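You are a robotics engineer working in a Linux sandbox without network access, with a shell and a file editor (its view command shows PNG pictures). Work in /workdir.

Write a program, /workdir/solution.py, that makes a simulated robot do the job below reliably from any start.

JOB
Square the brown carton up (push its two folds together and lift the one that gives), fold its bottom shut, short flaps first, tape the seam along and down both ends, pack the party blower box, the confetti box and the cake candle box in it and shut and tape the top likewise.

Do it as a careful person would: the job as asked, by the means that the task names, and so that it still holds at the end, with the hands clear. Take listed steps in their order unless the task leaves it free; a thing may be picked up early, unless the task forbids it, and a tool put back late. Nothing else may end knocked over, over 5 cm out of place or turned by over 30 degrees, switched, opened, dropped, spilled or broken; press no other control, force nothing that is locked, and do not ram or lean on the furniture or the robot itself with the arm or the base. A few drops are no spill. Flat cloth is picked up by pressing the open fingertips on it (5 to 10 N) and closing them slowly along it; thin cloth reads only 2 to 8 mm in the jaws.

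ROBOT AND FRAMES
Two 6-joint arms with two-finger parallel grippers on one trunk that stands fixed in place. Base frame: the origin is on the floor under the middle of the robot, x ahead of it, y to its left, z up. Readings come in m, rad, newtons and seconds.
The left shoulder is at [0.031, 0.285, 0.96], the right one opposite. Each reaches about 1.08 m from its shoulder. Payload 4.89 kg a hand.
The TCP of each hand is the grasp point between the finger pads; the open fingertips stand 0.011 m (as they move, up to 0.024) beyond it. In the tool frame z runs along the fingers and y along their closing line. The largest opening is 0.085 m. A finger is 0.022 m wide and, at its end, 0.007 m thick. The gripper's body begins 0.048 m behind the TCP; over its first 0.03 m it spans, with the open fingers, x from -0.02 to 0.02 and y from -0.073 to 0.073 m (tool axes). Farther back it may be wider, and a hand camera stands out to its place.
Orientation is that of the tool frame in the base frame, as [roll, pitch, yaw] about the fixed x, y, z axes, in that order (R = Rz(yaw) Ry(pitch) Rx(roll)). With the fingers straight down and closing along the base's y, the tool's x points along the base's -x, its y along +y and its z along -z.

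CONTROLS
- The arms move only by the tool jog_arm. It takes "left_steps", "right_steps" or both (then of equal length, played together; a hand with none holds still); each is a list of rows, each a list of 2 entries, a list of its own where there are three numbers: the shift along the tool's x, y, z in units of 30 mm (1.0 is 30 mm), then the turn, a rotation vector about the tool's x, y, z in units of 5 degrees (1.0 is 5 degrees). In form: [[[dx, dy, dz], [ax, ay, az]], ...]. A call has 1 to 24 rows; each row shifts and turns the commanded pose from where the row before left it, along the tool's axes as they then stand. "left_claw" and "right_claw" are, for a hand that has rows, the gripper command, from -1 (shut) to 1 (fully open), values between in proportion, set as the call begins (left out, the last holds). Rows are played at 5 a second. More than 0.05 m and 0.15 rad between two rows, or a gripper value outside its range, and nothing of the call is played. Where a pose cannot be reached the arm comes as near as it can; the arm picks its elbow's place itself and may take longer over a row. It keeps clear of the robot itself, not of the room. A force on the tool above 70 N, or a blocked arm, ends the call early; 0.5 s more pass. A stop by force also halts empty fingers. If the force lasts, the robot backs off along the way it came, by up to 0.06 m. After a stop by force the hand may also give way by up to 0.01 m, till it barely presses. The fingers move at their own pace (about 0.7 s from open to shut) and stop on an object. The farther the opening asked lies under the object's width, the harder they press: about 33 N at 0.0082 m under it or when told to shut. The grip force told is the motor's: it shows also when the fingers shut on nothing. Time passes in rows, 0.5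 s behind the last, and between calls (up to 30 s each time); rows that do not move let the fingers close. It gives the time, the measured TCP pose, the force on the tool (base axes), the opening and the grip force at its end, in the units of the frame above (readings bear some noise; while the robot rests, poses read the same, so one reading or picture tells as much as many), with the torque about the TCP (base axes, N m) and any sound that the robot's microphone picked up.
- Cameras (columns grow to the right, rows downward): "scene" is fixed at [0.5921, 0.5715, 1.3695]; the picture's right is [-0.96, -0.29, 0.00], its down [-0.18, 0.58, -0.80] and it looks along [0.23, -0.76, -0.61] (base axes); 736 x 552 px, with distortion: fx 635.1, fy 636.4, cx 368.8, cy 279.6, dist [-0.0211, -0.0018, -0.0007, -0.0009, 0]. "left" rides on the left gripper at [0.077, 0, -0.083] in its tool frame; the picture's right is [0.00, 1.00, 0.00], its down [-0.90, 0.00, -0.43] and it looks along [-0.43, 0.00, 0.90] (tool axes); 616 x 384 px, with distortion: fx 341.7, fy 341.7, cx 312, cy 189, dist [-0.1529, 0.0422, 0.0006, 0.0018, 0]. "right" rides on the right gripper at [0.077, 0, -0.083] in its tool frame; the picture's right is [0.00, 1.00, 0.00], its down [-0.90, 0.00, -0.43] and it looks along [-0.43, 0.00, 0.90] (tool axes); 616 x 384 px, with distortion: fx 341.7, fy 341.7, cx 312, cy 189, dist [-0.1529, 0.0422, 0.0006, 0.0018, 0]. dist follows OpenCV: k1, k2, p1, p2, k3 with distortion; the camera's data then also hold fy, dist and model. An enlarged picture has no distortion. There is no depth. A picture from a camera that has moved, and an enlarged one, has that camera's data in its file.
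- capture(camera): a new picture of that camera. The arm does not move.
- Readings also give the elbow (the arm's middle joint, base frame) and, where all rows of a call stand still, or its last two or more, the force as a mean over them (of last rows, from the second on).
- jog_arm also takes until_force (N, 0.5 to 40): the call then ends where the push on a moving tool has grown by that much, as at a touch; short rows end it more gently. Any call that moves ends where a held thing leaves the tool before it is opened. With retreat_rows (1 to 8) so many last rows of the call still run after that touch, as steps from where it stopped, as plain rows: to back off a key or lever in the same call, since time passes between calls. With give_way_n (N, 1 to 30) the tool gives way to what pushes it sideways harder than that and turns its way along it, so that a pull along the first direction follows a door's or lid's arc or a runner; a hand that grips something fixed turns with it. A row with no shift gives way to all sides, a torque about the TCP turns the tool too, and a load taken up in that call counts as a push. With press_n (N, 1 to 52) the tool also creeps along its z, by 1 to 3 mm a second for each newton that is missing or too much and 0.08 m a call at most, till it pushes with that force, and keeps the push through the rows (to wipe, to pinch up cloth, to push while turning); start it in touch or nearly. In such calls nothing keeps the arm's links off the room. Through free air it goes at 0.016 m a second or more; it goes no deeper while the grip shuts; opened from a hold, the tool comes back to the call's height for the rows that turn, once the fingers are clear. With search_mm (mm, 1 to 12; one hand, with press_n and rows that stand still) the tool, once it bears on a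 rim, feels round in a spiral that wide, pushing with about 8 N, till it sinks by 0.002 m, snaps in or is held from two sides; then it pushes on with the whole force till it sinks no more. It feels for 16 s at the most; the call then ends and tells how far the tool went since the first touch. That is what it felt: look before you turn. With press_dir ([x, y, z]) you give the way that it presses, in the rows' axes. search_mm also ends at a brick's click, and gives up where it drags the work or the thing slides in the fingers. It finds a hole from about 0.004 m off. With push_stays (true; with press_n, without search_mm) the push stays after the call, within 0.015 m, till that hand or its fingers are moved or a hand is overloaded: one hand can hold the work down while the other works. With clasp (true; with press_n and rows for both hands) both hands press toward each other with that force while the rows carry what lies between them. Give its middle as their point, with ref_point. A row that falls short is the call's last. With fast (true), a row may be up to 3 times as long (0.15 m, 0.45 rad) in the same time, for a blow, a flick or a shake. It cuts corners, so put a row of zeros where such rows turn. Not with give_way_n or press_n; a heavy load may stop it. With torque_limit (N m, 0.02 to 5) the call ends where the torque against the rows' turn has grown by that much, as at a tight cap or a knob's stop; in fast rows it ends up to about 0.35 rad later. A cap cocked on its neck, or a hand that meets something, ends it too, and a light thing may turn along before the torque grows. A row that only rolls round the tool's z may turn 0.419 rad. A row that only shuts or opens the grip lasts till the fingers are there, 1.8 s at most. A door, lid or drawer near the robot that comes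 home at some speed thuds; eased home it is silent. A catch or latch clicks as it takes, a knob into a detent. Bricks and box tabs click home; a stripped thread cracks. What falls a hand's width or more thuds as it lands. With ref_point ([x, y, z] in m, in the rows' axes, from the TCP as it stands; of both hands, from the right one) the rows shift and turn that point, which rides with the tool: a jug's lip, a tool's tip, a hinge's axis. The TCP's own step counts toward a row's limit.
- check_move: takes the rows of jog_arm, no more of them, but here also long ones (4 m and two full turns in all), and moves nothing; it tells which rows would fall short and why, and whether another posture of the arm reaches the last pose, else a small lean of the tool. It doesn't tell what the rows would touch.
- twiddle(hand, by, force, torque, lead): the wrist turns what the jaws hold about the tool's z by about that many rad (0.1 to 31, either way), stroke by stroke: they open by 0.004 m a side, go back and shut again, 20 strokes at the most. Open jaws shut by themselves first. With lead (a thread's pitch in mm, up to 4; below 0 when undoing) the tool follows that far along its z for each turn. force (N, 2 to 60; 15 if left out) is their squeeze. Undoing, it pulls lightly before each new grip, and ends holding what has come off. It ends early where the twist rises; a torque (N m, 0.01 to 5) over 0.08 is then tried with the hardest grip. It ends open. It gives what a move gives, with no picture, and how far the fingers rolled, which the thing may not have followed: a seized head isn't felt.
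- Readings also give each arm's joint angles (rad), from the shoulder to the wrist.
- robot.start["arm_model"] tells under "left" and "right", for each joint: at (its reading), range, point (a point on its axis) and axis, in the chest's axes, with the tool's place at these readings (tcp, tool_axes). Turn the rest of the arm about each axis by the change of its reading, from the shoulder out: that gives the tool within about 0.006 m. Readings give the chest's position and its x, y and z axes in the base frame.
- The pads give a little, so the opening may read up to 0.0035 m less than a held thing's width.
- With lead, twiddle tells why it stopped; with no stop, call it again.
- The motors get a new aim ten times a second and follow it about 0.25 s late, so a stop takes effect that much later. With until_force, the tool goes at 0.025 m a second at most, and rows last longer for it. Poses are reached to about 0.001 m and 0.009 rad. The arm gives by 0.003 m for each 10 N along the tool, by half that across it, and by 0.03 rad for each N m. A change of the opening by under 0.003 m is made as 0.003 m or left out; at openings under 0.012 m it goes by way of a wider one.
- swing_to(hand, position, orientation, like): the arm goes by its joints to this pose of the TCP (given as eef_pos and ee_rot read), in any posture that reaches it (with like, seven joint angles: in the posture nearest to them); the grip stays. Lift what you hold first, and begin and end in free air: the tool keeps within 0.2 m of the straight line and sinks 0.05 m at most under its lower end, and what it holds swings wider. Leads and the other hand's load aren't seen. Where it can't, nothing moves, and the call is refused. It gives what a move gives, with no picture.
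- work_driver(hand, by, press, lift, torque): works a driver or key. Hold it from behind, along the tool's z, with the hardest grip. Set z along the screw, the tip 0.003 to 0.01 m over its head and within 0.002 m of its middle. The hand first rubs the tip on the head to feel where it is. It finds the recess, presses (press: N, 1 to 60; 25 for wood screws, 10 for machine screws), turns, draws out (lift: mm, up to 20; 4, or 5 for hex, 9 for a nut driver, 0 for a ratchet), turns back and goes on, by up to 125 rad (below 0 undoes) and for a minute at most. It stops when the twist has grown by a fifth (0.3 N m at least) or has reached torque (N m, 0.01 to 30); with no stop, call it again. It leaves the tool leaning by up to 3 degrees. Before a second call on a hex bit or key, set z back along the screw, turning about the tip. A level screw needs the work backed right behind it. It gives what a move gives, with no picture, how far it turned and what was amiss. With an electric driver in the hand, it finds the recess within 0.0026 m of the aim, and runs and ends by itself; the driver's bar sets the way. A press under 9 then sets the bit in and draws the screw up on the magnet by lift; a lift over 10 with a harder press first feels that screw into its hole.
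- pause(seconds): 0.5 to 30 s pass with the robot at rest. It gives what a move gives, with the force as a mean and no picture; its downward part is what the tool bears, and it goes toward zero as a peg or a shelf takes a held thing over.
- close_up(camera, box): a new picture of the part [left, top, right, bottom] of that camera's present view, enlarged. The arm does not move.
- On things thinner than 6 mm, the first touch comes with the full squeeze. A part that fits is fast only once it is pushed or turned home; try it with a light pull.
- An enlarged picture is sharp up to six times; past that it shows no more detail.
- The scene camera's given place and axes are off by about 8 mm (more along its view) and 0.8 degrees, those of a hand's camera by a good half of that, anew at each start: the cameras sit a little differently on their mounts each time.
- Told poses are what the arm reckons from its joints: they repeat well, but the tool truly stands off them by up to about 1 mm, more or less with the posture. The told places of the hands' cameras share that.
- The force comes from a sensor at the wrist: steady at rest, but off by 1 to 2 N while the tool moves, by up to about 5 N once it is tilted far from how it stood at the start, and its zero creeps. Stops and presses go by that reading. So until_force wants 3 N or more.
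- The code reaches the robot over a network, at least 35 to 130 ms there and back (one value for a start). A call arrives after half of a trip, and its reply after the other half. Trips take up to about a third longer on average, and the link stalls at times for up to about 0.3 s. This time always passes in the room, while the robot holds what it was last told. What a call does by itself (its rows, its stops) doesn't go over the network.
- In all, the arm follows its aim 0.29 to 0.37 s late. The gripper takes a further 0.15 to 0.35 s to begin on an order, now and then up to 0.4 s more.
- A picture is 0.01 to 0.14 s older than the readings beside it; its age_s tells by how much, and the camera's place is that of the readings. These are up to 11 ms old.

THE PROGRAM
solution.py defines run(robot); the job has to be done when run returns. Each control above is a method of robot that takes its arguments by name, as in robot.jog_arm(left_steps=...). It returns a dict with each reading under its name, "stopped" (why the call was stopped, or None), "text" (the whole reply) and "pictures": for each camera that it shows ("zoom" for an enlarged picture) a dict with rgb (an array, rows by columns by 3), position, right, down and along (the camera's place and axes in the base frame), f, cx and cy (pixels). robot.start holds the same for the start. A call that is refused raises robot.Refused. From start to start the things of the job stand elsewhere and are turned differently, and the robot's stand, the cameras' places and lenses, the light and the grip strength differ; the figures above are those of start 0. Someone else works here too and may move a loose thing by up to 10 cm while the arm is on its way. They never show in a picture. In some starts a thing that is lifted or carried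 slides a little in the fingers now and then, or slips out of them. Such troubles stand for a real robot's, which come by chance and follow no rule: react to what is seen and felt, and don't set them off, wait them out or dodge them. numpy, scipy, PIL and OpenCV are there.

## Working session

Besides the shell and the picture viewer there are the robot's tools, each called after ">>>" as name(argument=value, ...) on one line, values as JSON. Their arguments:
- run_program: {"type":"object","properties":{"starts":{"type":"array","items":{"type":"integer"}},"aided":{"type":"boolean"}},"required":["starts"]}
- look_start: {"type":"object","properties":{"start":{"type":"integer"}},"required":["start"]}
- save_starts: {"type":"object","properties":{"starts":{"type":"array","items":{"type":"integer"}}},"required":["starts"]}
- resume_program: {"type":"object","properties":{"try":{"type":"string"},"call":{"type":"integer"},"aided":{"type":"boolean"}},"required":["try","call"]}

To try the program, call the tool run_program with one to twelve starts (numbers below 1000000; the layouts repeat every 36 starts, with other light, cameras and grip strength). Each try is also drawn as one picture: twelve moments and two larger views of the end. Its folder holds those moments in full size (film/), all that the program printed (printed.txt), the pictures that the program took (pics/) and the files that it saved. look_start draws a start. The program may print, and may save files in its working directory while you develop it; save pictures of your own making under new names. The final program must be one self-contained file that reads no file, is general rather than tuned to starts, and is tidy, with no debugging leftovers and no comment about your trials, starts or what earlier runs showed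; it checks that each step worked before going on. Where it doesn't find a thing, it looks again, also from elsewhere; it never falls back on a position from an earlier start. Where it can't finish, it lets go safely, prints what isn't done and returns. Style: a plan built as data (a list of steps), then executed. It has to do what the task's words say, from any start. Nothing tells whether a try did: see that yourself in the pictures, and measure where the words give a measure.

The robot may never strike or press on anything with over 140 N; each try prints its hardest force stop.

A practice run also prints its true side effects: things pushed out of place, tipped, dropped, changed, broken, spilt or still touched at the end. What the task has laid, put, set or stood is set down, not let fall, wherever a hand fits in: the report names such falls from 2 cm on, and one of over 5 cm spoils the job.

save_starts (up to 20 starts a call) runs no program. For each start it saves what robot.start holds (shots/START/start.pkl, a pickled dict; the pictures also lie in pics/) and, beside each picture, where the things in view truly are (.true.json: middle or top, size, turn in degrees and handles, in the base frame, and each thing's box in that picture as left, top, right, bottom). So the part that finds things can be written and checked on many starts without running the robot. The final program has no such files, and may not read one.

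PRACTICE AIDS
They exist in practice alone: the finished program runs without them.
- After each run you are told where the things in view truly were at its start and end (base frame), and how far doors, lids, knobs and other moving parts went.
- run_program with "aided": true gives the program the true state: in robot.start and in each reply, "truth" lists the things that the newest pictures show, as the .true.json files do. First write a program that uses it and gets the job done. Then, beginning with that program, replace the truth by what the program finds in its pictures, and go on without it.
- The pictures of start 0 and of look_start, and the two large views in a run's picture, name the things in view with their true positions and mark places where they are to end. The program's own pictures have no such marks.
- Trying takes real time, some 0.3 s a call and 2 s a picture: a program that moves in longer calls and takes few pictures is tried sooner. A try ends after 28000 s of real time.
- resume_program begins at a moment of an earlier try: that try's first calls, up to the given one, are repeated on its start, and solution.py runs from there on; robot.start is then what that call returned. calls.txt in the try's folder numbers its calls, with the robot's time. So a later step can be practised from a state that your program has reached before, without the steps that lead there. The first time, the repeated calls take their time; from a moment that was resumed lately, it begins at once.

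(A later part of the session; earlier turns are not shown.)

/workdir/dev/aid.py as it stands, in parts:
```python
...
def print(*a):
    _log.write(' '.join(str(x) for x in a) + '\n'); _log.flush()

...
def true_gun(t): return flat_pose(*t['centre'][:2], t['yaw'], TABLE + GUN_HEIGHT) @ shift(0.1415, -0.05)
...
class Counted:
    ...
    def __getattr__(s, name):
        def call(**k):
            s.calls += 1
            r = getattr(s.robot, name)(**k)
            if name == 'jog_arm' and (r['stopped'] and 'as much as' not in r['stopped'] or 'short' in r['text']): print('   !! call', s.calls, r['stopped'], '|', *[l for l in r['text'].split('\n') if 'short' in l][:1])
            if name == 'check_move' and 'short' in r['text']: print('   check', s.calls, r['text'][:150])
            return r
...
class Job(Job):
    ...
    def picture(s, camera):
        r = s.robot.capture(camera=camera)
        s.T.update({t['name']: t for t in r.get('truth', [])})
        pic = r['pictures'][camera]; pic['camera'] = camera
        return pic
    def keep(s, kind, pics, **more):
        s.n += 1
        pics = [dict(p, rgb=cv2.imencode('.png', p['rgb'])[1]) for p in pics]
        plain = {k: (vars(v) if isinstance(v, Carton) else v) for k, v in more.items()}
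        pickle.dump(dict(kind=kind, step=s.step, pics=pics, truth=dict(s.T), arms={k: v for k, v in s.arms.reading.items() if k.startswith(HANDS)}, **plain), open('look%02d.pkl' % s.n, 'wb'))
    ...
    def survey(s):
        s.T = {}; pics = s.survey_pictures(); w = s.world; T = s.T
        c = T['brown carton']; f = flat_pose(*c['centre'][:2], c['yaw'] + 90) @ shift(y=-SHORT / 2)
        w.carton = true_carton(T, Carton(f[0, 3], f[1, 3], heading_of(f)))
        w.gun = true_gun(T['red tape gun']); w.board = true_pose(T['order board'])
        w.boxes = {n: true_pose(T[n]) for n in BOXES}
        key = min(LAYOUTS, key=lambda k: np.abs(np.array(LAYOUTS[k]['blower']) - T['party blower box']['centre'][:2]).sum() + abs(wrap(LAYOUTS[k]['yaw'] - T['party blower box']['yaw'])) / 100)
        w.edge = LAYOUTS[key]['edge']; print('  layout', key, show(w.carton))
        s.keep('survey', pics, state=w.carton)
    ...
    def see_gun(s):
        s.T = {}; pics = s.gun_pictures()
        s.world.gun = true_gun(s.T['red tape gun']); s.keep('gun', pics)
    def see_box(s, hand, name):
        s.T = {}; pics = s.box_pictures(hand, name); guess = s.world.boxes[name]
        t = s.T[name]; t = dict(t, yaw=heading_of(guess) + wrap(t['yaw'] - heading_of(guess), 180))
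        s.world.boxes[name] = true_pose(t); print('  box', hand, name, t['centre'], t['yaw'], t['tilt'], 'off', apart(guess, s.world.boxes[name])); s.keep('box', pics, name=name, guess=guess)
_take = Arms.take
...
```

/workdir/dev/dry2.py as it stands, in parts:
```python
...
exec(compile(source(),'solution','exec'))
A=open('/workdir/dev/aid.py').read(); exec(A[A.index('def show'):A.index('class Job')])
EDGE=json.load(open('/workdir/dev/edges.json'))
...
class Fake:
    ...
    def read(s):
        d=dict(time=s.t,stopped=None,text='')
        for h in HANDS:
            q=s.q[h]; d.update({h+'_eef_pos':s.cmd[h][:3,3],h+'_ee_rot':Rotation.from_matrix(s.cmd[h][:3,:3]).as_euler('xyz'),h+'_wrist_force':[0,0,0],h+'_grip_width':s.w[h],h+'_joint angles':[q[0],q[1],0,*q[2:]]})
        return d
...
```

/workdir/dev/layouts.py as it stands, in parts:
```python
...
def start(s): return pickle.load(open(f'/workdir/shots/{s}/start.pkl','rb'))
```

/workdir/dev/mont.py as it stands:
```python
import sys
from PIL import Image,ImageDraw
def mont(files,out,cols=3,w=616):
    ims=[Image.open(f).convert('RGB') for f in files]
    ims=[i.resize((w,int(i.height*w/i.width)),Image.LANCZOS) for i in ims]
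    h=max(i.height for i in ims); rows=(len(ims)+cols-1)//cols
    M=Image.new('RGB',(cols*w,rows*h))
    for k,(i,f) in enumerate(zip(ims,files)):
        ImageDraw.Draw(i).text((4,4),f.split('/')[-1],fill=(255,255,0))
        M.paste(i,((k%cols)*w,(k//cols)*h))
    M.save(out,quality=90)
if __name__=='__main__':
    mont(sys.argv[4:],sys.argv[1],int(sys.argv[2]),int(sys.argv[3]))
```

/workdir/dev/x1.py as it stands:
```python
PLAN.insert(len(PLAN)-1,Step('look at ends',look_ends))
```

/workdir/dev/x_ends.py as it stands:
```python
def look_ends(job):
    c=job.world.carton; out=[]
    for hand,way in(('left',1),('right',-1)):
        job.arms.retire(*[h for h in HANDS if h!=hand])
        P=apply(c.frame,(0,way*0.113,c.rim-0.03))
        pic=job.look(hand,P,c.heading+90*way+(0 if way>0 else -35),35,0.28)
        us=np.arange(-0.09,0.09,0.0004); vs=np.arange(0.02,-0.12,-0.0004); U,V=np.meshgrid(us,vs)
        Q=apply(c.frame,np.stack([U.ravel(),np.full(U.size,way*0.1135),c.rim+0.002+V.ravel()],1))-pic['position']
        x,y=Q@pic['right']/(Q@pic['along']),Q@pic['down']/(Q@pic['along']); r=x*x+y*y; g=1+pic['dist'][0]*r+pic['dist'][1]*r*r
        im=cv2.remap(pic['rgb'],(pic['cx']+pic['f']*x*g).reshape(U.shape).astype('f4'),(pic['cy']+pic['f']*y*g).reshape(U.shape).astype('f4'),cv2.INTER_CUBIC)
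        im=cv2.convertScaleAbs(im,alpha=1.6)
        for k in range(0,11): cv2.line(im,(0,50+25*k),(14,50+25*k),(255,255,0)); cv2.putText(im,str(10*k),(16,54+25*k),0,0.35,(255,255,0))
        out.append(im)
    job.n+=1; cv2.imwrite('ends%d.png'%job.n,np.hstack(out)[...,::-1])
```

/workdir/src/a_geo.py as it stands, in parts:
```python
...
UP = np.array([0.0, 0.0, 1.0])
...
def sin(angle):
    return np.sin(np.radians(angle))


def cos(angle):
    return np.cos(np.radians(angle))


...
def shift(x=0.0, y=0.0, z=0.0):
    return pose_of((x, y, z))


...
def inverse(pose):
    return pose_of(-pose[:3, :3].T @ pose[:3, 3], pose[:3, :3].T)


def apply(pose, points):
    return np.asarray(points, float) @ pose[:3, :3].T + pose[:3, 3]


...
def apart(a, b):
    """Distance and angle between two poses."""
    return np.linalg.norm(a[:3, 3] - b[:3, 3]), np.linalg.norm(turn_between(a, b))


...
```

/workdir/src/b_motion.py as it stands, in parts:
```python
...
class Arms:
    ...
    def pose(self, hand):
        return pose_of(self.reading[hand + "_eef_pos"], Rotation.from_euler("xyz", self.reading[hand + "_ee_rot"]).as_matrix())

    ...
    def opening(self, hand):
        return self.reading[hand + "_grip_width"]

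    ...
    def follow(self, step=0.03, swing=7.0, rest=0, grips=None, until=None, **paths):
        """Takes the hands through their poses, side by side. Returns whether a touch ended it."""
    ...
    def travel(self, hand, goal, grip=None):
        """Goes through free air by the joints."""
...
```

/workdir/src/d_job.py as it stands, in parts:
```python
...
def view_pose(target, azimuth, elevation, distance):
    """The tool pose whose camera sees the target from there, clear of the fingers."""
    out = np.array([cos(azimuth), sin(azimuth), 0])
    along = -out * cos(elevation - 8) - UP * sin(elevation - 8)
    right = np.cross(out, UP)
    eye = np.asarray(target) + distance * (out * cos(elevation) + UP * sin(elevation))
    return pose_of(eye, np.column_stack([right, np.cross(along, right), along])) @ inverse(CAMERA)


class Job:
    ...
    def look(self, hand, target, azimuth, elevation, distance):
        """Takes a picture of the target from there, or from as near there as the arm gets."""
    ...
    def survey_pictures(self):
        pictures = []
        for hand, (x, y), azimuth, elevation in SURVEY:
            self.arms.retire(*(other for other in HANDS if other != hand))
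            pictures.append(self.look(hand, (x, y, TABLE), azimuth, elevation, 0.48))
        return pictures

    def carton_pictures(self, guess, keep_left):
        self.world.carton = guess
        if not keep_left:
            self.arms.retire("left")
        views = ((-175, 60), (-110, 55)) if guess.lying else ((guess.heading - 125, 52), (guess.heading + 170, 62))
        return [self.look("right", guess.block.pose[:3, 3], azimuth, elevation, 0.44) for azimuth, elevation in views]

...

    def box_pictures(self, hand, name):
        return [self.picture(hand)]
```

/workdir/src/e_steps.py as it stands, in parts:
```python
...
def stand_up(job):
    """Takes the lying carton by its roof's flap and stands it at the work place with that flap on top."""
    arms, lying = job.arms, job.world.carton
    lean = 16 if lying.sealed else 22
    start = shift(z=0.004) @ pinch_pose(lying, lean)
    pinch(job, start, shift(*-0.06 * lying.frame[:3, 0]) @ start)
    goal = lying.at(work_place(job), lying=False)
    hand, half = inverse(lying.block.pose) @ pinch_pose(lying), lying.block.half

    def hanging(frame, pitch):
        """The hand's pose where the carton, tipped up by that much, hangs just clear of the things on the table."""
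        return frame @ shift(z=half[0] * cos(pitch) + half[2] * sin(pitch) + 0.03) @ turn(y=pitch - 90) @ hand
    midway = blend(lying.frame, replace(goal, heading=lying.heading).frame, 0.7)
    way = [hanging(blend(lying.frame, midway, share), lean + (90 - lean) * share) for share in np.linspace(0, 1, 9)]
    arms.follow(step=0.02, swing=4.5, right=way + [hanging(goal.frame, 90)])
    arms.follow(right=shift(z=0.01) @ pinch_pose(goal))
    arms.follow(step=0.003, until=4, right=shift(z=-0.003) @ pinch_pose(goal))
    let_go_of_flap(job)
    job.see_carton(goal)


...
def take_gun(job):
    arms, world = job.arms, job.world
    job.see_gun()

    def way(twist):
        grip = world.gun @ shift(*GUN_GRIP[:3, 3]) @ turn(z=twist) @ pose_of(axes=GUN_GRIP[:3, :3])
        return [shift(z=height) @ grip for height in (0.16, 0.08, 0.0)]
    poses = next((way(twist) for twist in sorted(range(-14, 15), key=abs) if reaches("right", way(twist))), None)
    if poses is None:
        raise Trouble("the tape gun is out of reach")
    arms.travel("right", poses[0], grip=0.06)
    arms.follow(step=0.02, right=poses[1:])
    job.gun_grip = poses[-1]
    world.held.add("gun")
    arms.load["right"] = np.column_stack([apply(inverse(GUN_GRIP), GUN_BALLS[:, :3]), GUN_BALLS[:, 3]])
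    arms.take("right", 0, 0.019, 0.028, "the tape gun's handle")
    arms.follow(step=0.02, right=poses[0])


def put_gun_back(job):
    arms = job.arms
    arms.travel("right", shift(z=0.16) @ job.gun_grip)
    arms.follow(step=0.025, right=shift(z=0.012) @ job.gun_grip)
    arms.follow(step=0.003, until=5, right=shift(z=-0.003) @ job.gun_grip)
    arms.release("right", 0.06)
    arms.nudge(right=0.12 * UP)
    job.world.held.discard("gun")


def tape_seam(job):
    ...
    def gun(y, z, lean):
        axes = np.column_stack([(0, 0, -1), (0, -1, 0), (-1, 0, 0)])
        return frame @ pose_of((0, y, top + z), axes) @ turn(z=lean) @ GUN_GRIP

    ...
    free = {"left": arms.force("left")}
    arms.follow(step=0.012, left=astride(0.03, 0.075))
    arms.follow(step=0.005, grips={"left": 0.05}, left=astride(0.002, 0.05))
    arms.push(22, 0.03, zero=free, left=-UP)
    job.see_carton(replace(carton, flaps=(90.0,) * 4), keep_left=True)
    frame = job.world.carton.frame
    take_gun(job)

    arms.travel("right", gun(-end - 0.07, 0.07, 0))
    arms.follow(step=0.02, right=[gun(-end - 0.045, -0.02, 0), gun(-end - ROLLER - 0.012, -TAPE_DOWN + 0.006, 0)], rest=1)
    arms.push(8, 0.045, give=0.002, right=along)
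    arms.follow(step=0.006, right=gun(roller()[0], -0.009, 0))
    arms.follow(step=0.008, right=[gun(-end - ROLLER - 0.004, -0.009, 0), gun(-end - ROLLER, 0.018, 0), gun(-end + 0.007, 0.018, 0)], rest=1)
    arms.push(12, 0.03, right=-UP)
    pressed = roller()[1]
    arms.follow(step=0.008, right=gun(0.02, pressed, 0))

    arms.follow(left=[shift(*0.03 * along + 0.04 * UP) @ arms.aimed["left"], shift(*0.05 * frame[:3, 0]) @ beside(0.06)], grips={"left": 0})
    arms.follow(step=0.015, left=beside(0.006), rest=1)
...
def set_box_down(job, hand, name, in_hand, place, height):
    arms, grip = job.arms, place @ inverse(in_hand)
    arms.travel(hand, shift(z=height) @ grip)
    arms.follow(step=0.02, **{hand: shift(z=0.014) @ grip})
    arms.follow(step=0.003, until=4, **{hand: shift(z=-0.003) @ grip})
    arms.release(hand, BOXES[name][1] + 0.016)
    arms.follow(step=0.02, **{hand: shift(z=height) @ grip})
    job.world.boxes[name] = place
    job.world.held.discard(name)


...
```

View /workdir/v/a.png

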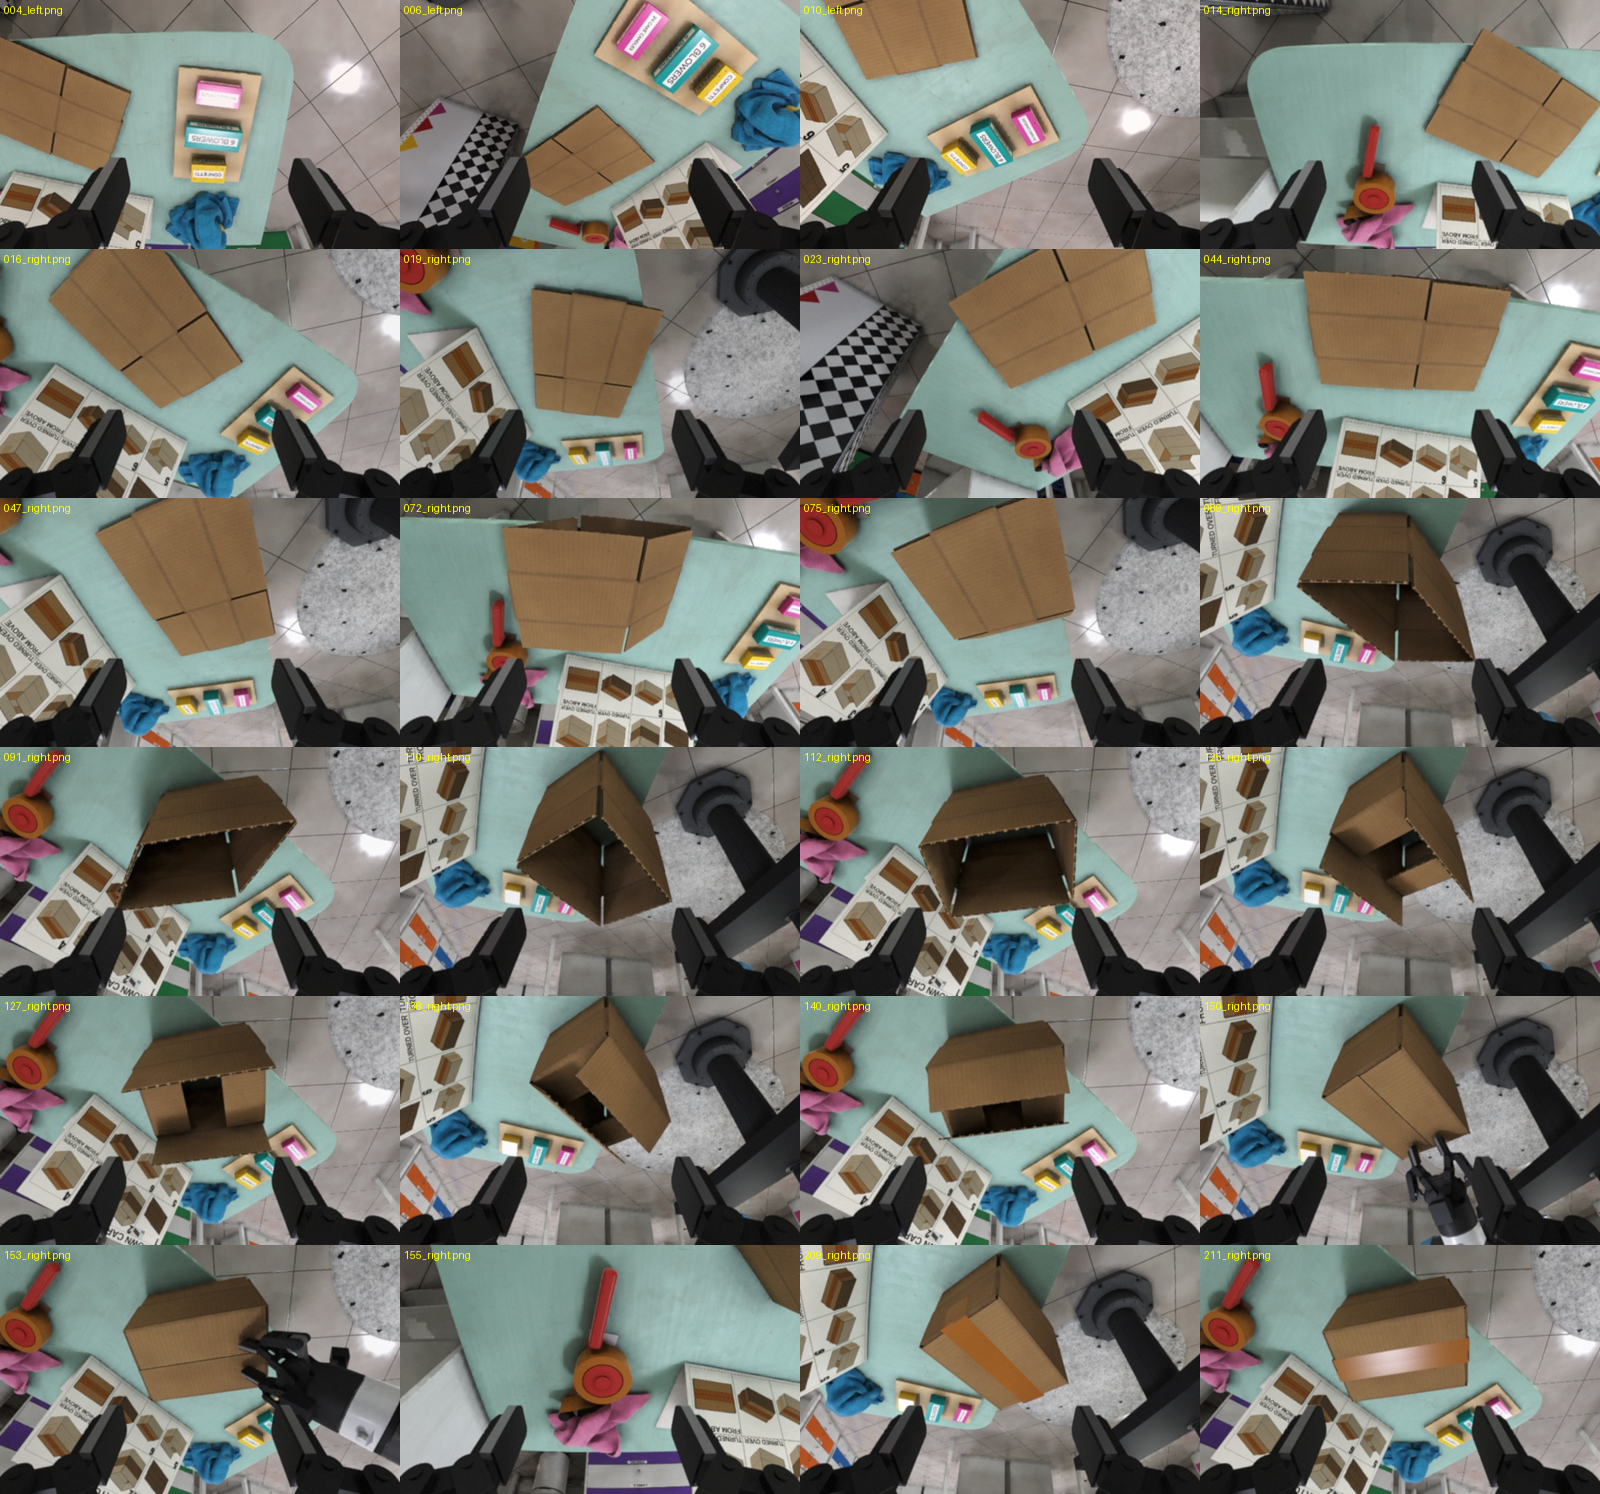

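```bash
cd /workdir; python3 dev/mont.py v/a.png 6 266 $(for s in $(seq 0 35); do echo shots/$s/pics/000_left.png; done); python3 dev/mont.py v/b.png 4 400 $(ls runs/049_start15/pics/*.png | sed -n '28,51p')
```

```text
(no output)
```

View /workdir/v/a.png

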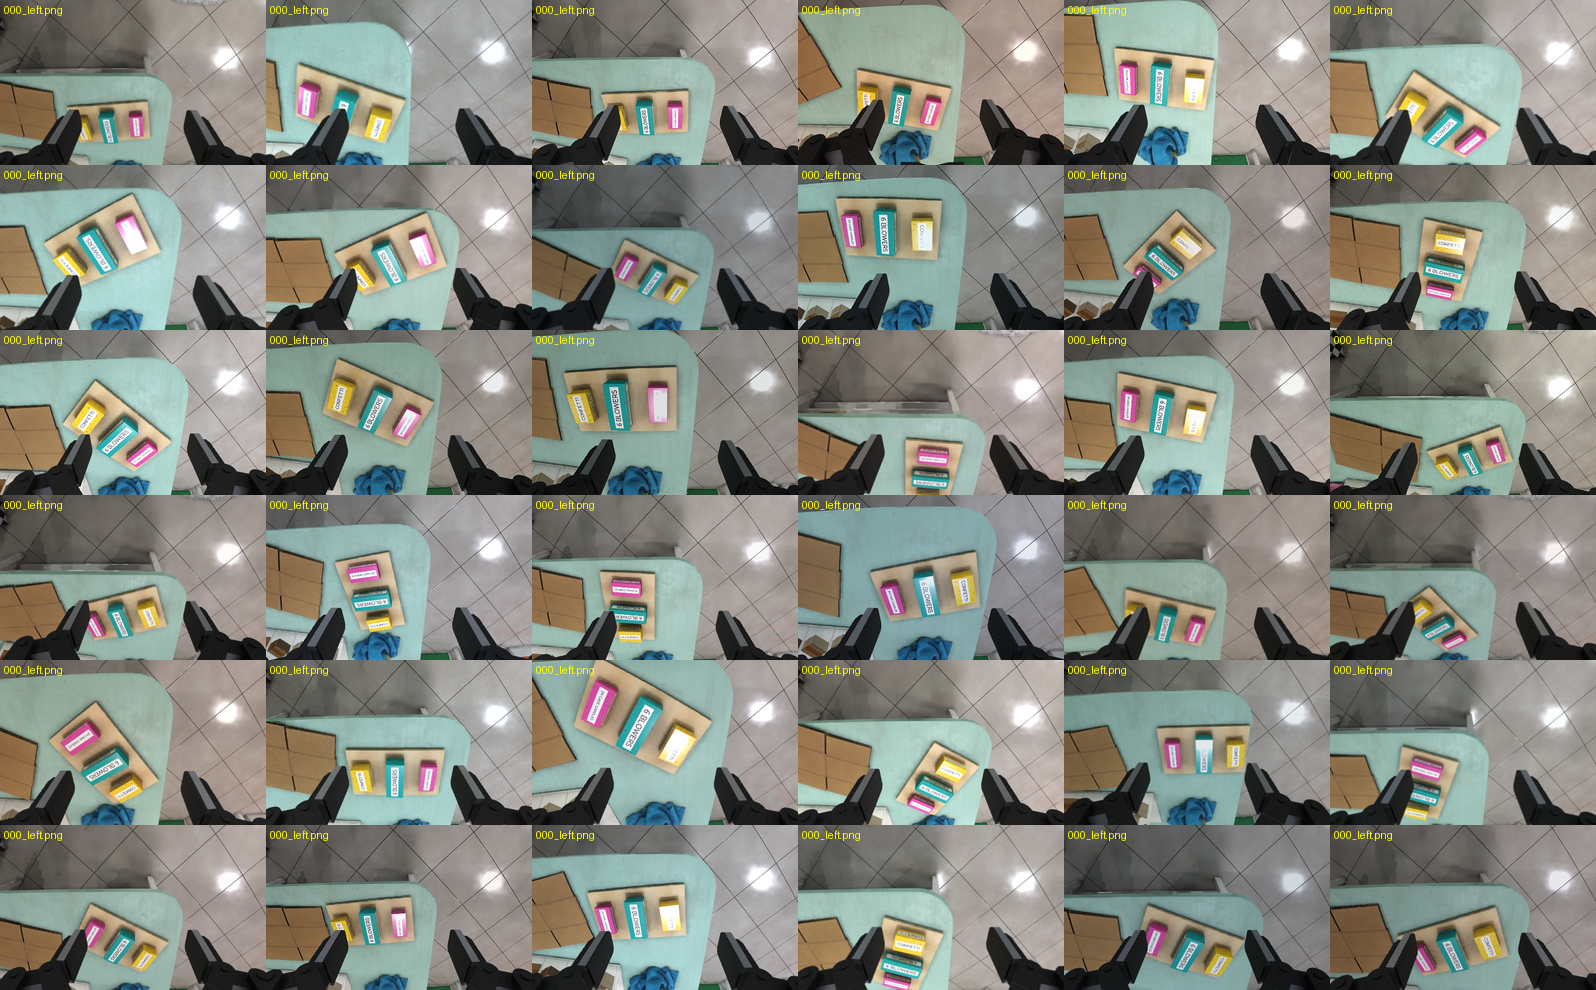

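View /workdir/v/b.png

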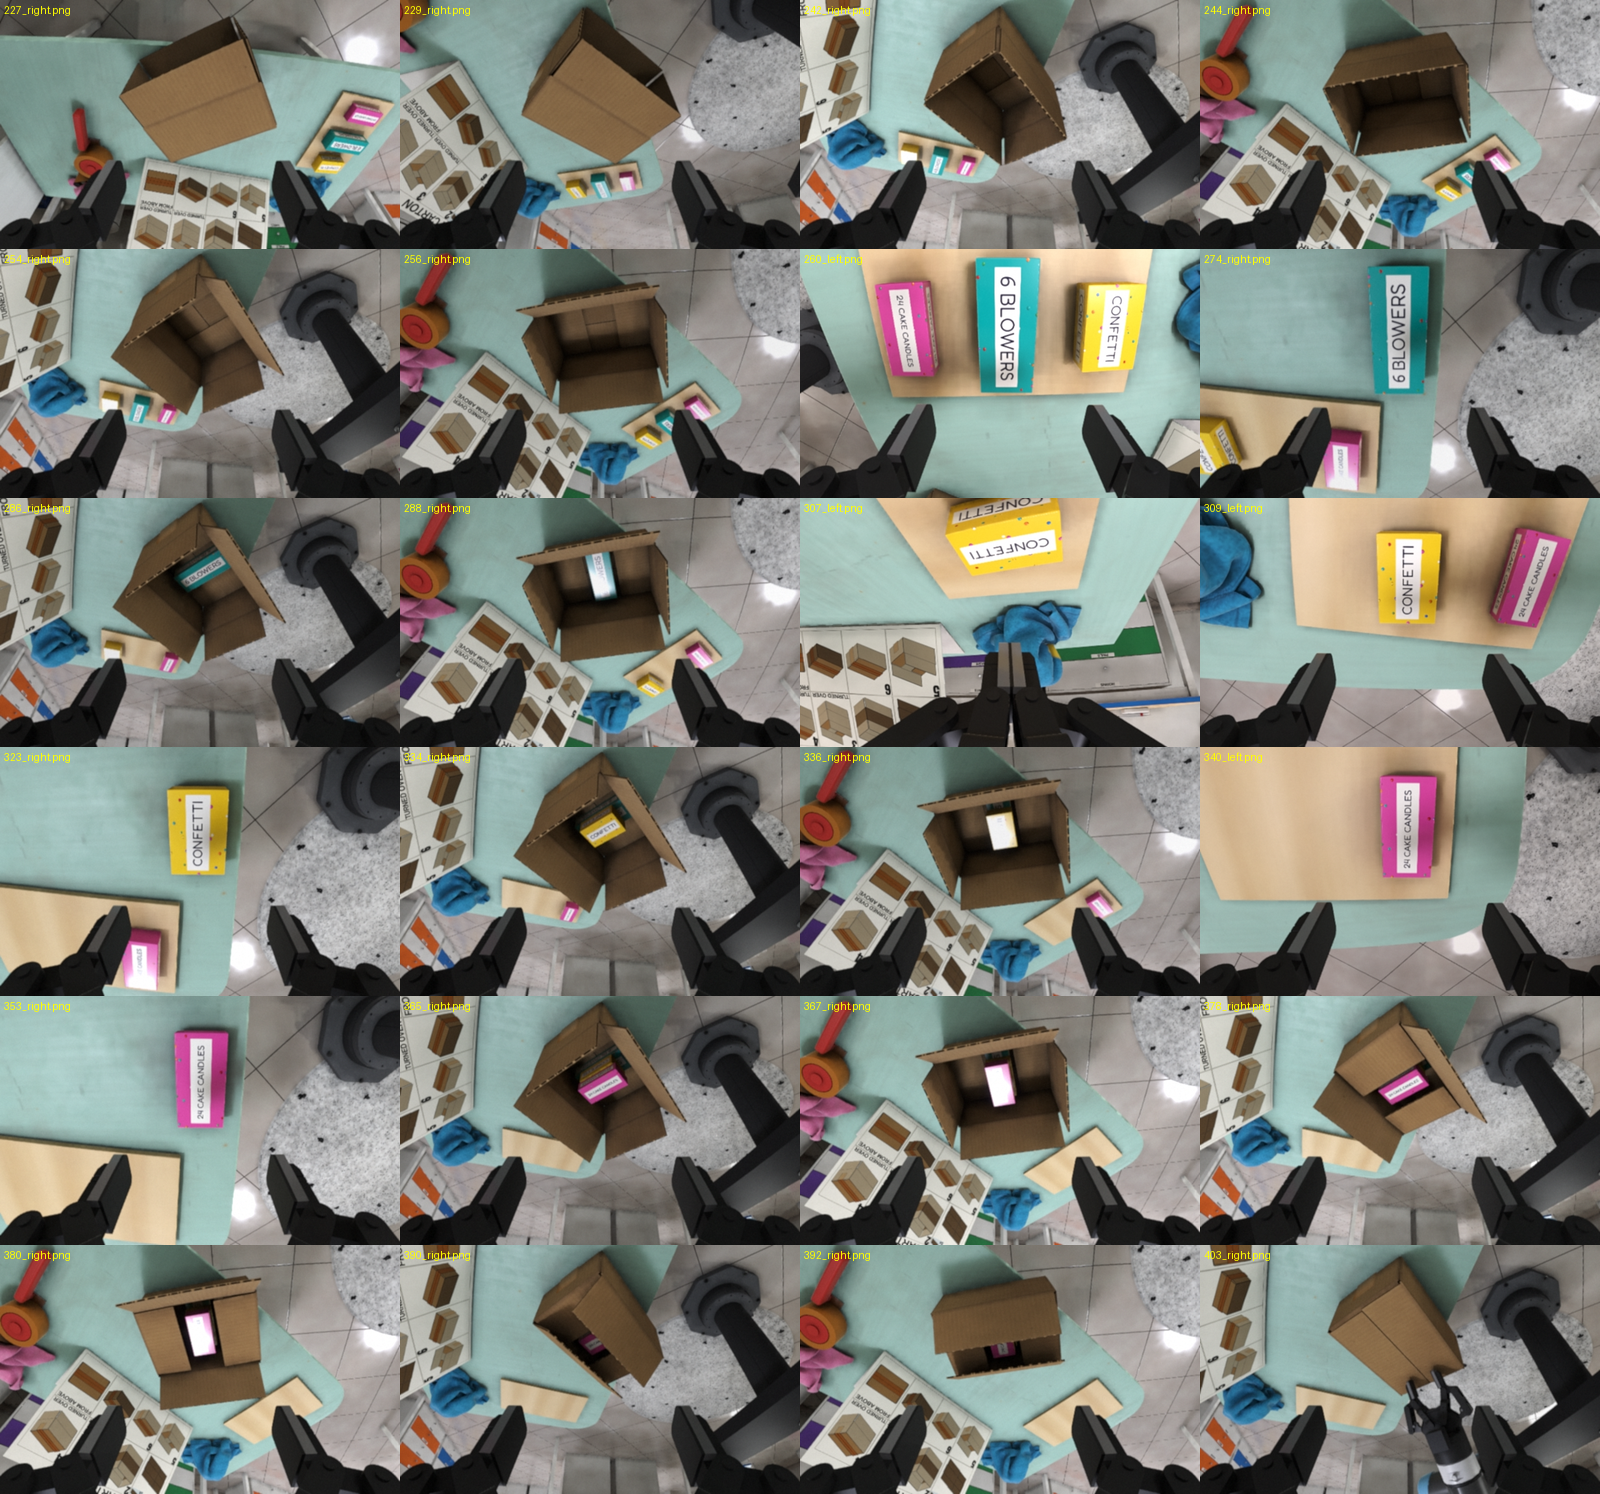

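```bash
cd /workdir; python3 - <<'E'
p='src/d_job.py'; t=open(p).read()
t=t.replace("cos(elevation - 8) - UP * sin(elevation - 8)","cos(elevation - 5) - UP * sin(elevation - 5)")
t=t.replace("azimuth, elevation, 0.44) for","azimuth, elevation, 0.48 if guess.lying else 0.44) for")
t=t.replace('''    def box_pictures(''','''    def check_load(self, hand, name):
        pass

    def box_pictures(''')
open(p,'w').write(t)
p='src/e_steps.py'; t=open(p).read()
t=t.replace('''    arms.follow(step=0.02, right=poses[0])
''','''    arms.follow(step=0.02, right=poses[0])
    job.check_load("right", "gun")
''')
t=t.replace('''    arms.travel("right", shift(z=0.16) @ job.gun_grip)
''','''    arms.travel("right", shift(z=0.16) @ job.gun_grip)
    job.check_load("right", "gun")
''')
t=t.replace('''    arms.travel("right", gun(-end - 0.07, 0.07, 0))
''','''    arms.travel("right", gun(-end - 0.07, 0.07, 0))
    job.check_load("right", "gun")
''')
t=t.replace('''    arms.travel(hand, shift(z=height) @ grip)
''','''    arms.travel(hand, shift(z=height) @ grip)
    job.check_load(hand, name)
''')
t=t.replace('''    arms.follow(step=0.02, swing=4.5, right=way + [hanging(goal.frame, 90)])
''','''    arms.follow(step=0.02, swing=4.5, right=way + [hanging(goal.frame, 90)])
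    job.check_load("right", "carton")
''')
open(p,'w').write(t)
p='dev/aid.py'; t=open(p).read()
t=t.replace("        s.world.gun = true_gun(s.T['red tape gun']); s.keep('gun', pics)","""        old = s.world.gun
        if 'red tape gun' in s.T: s.world.gun = true_gun(s.T['red tape gun'])
        print('  gun', 'red tape gun' in s.T, 'off', np.round(apart(old, s.world.gun), 4)); s.keep('gun', pics, guess=old)
    def check_load(s, hand, name):
        s.T = {}; pics = [s.picture(hand)]; t = s.T.get({'gun': 'red tape gun', 'carton': 'brown carton'}.get(name, name))
        print('   load', name, s.arms.opening(hand), t and (np.round(1000 * apply(inverse(s.arms.pose(hand)), t['centre'])), t['tilt'])); s.keep('load', pics, name=name, hand=hand)""")
t=t.replace("""        t = s.T[name]; t =""","""        if name not in s.T: print('  !! box not in truth'); s.T = {}; pics = [s.look(hand, guess[:3, 3], 180, 72, 0.4)]
        t = s.T[name]; t =""")
t=t.replace("'off', apart(guess, s.world.boxes[name]))","'off', np.round(apart(guess, s.world.boxes[name]), 4))")
t=t.replace("""        s.T = {}; pics = s.survey_pictures(); w = s.world; T = s.T
""","""        s.T = {t['name']: t for t in s.robot.start.get('truth', [])}; pics = s.survey_pictures(); w = s.world; T = s.T
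""")
t=t.replace("if name == 'jog_arm' and (r['stopped'] and 'as much as' not in r['stopped']","if name == 'jog_arm' and (r['stopped'] and 'as much as' not in r['stopped'] and '(left hand): the held' not in r['stopped']")
open(p,'w').write(t)
E
export OMP_NUM_THREADS=1 OPENBLAS_NUM_THREADS=1; python3 dev/dry2.py 9 15 29 23| cut -c1-200;  python3 dev/build.py aid dev/x_ends.py dev/x1.py
```

```text
 9 t=720 chk 7 calls 247 pics 48 cpu 4 C(0.70 -0.25) 
15 t=843 chk 5 calls 298 pics 52 cpu 7 C(0.78 -0.20) 
29 t=761 chk 7 calls 260 pics 49 cpu 4 C(0.78 -0.20) pack the confetti box: relb 0.277
23 t=787 chk 7 calls 274 pics 50 cpu 6 C(0.72 -0.20) 
1205 lines
```

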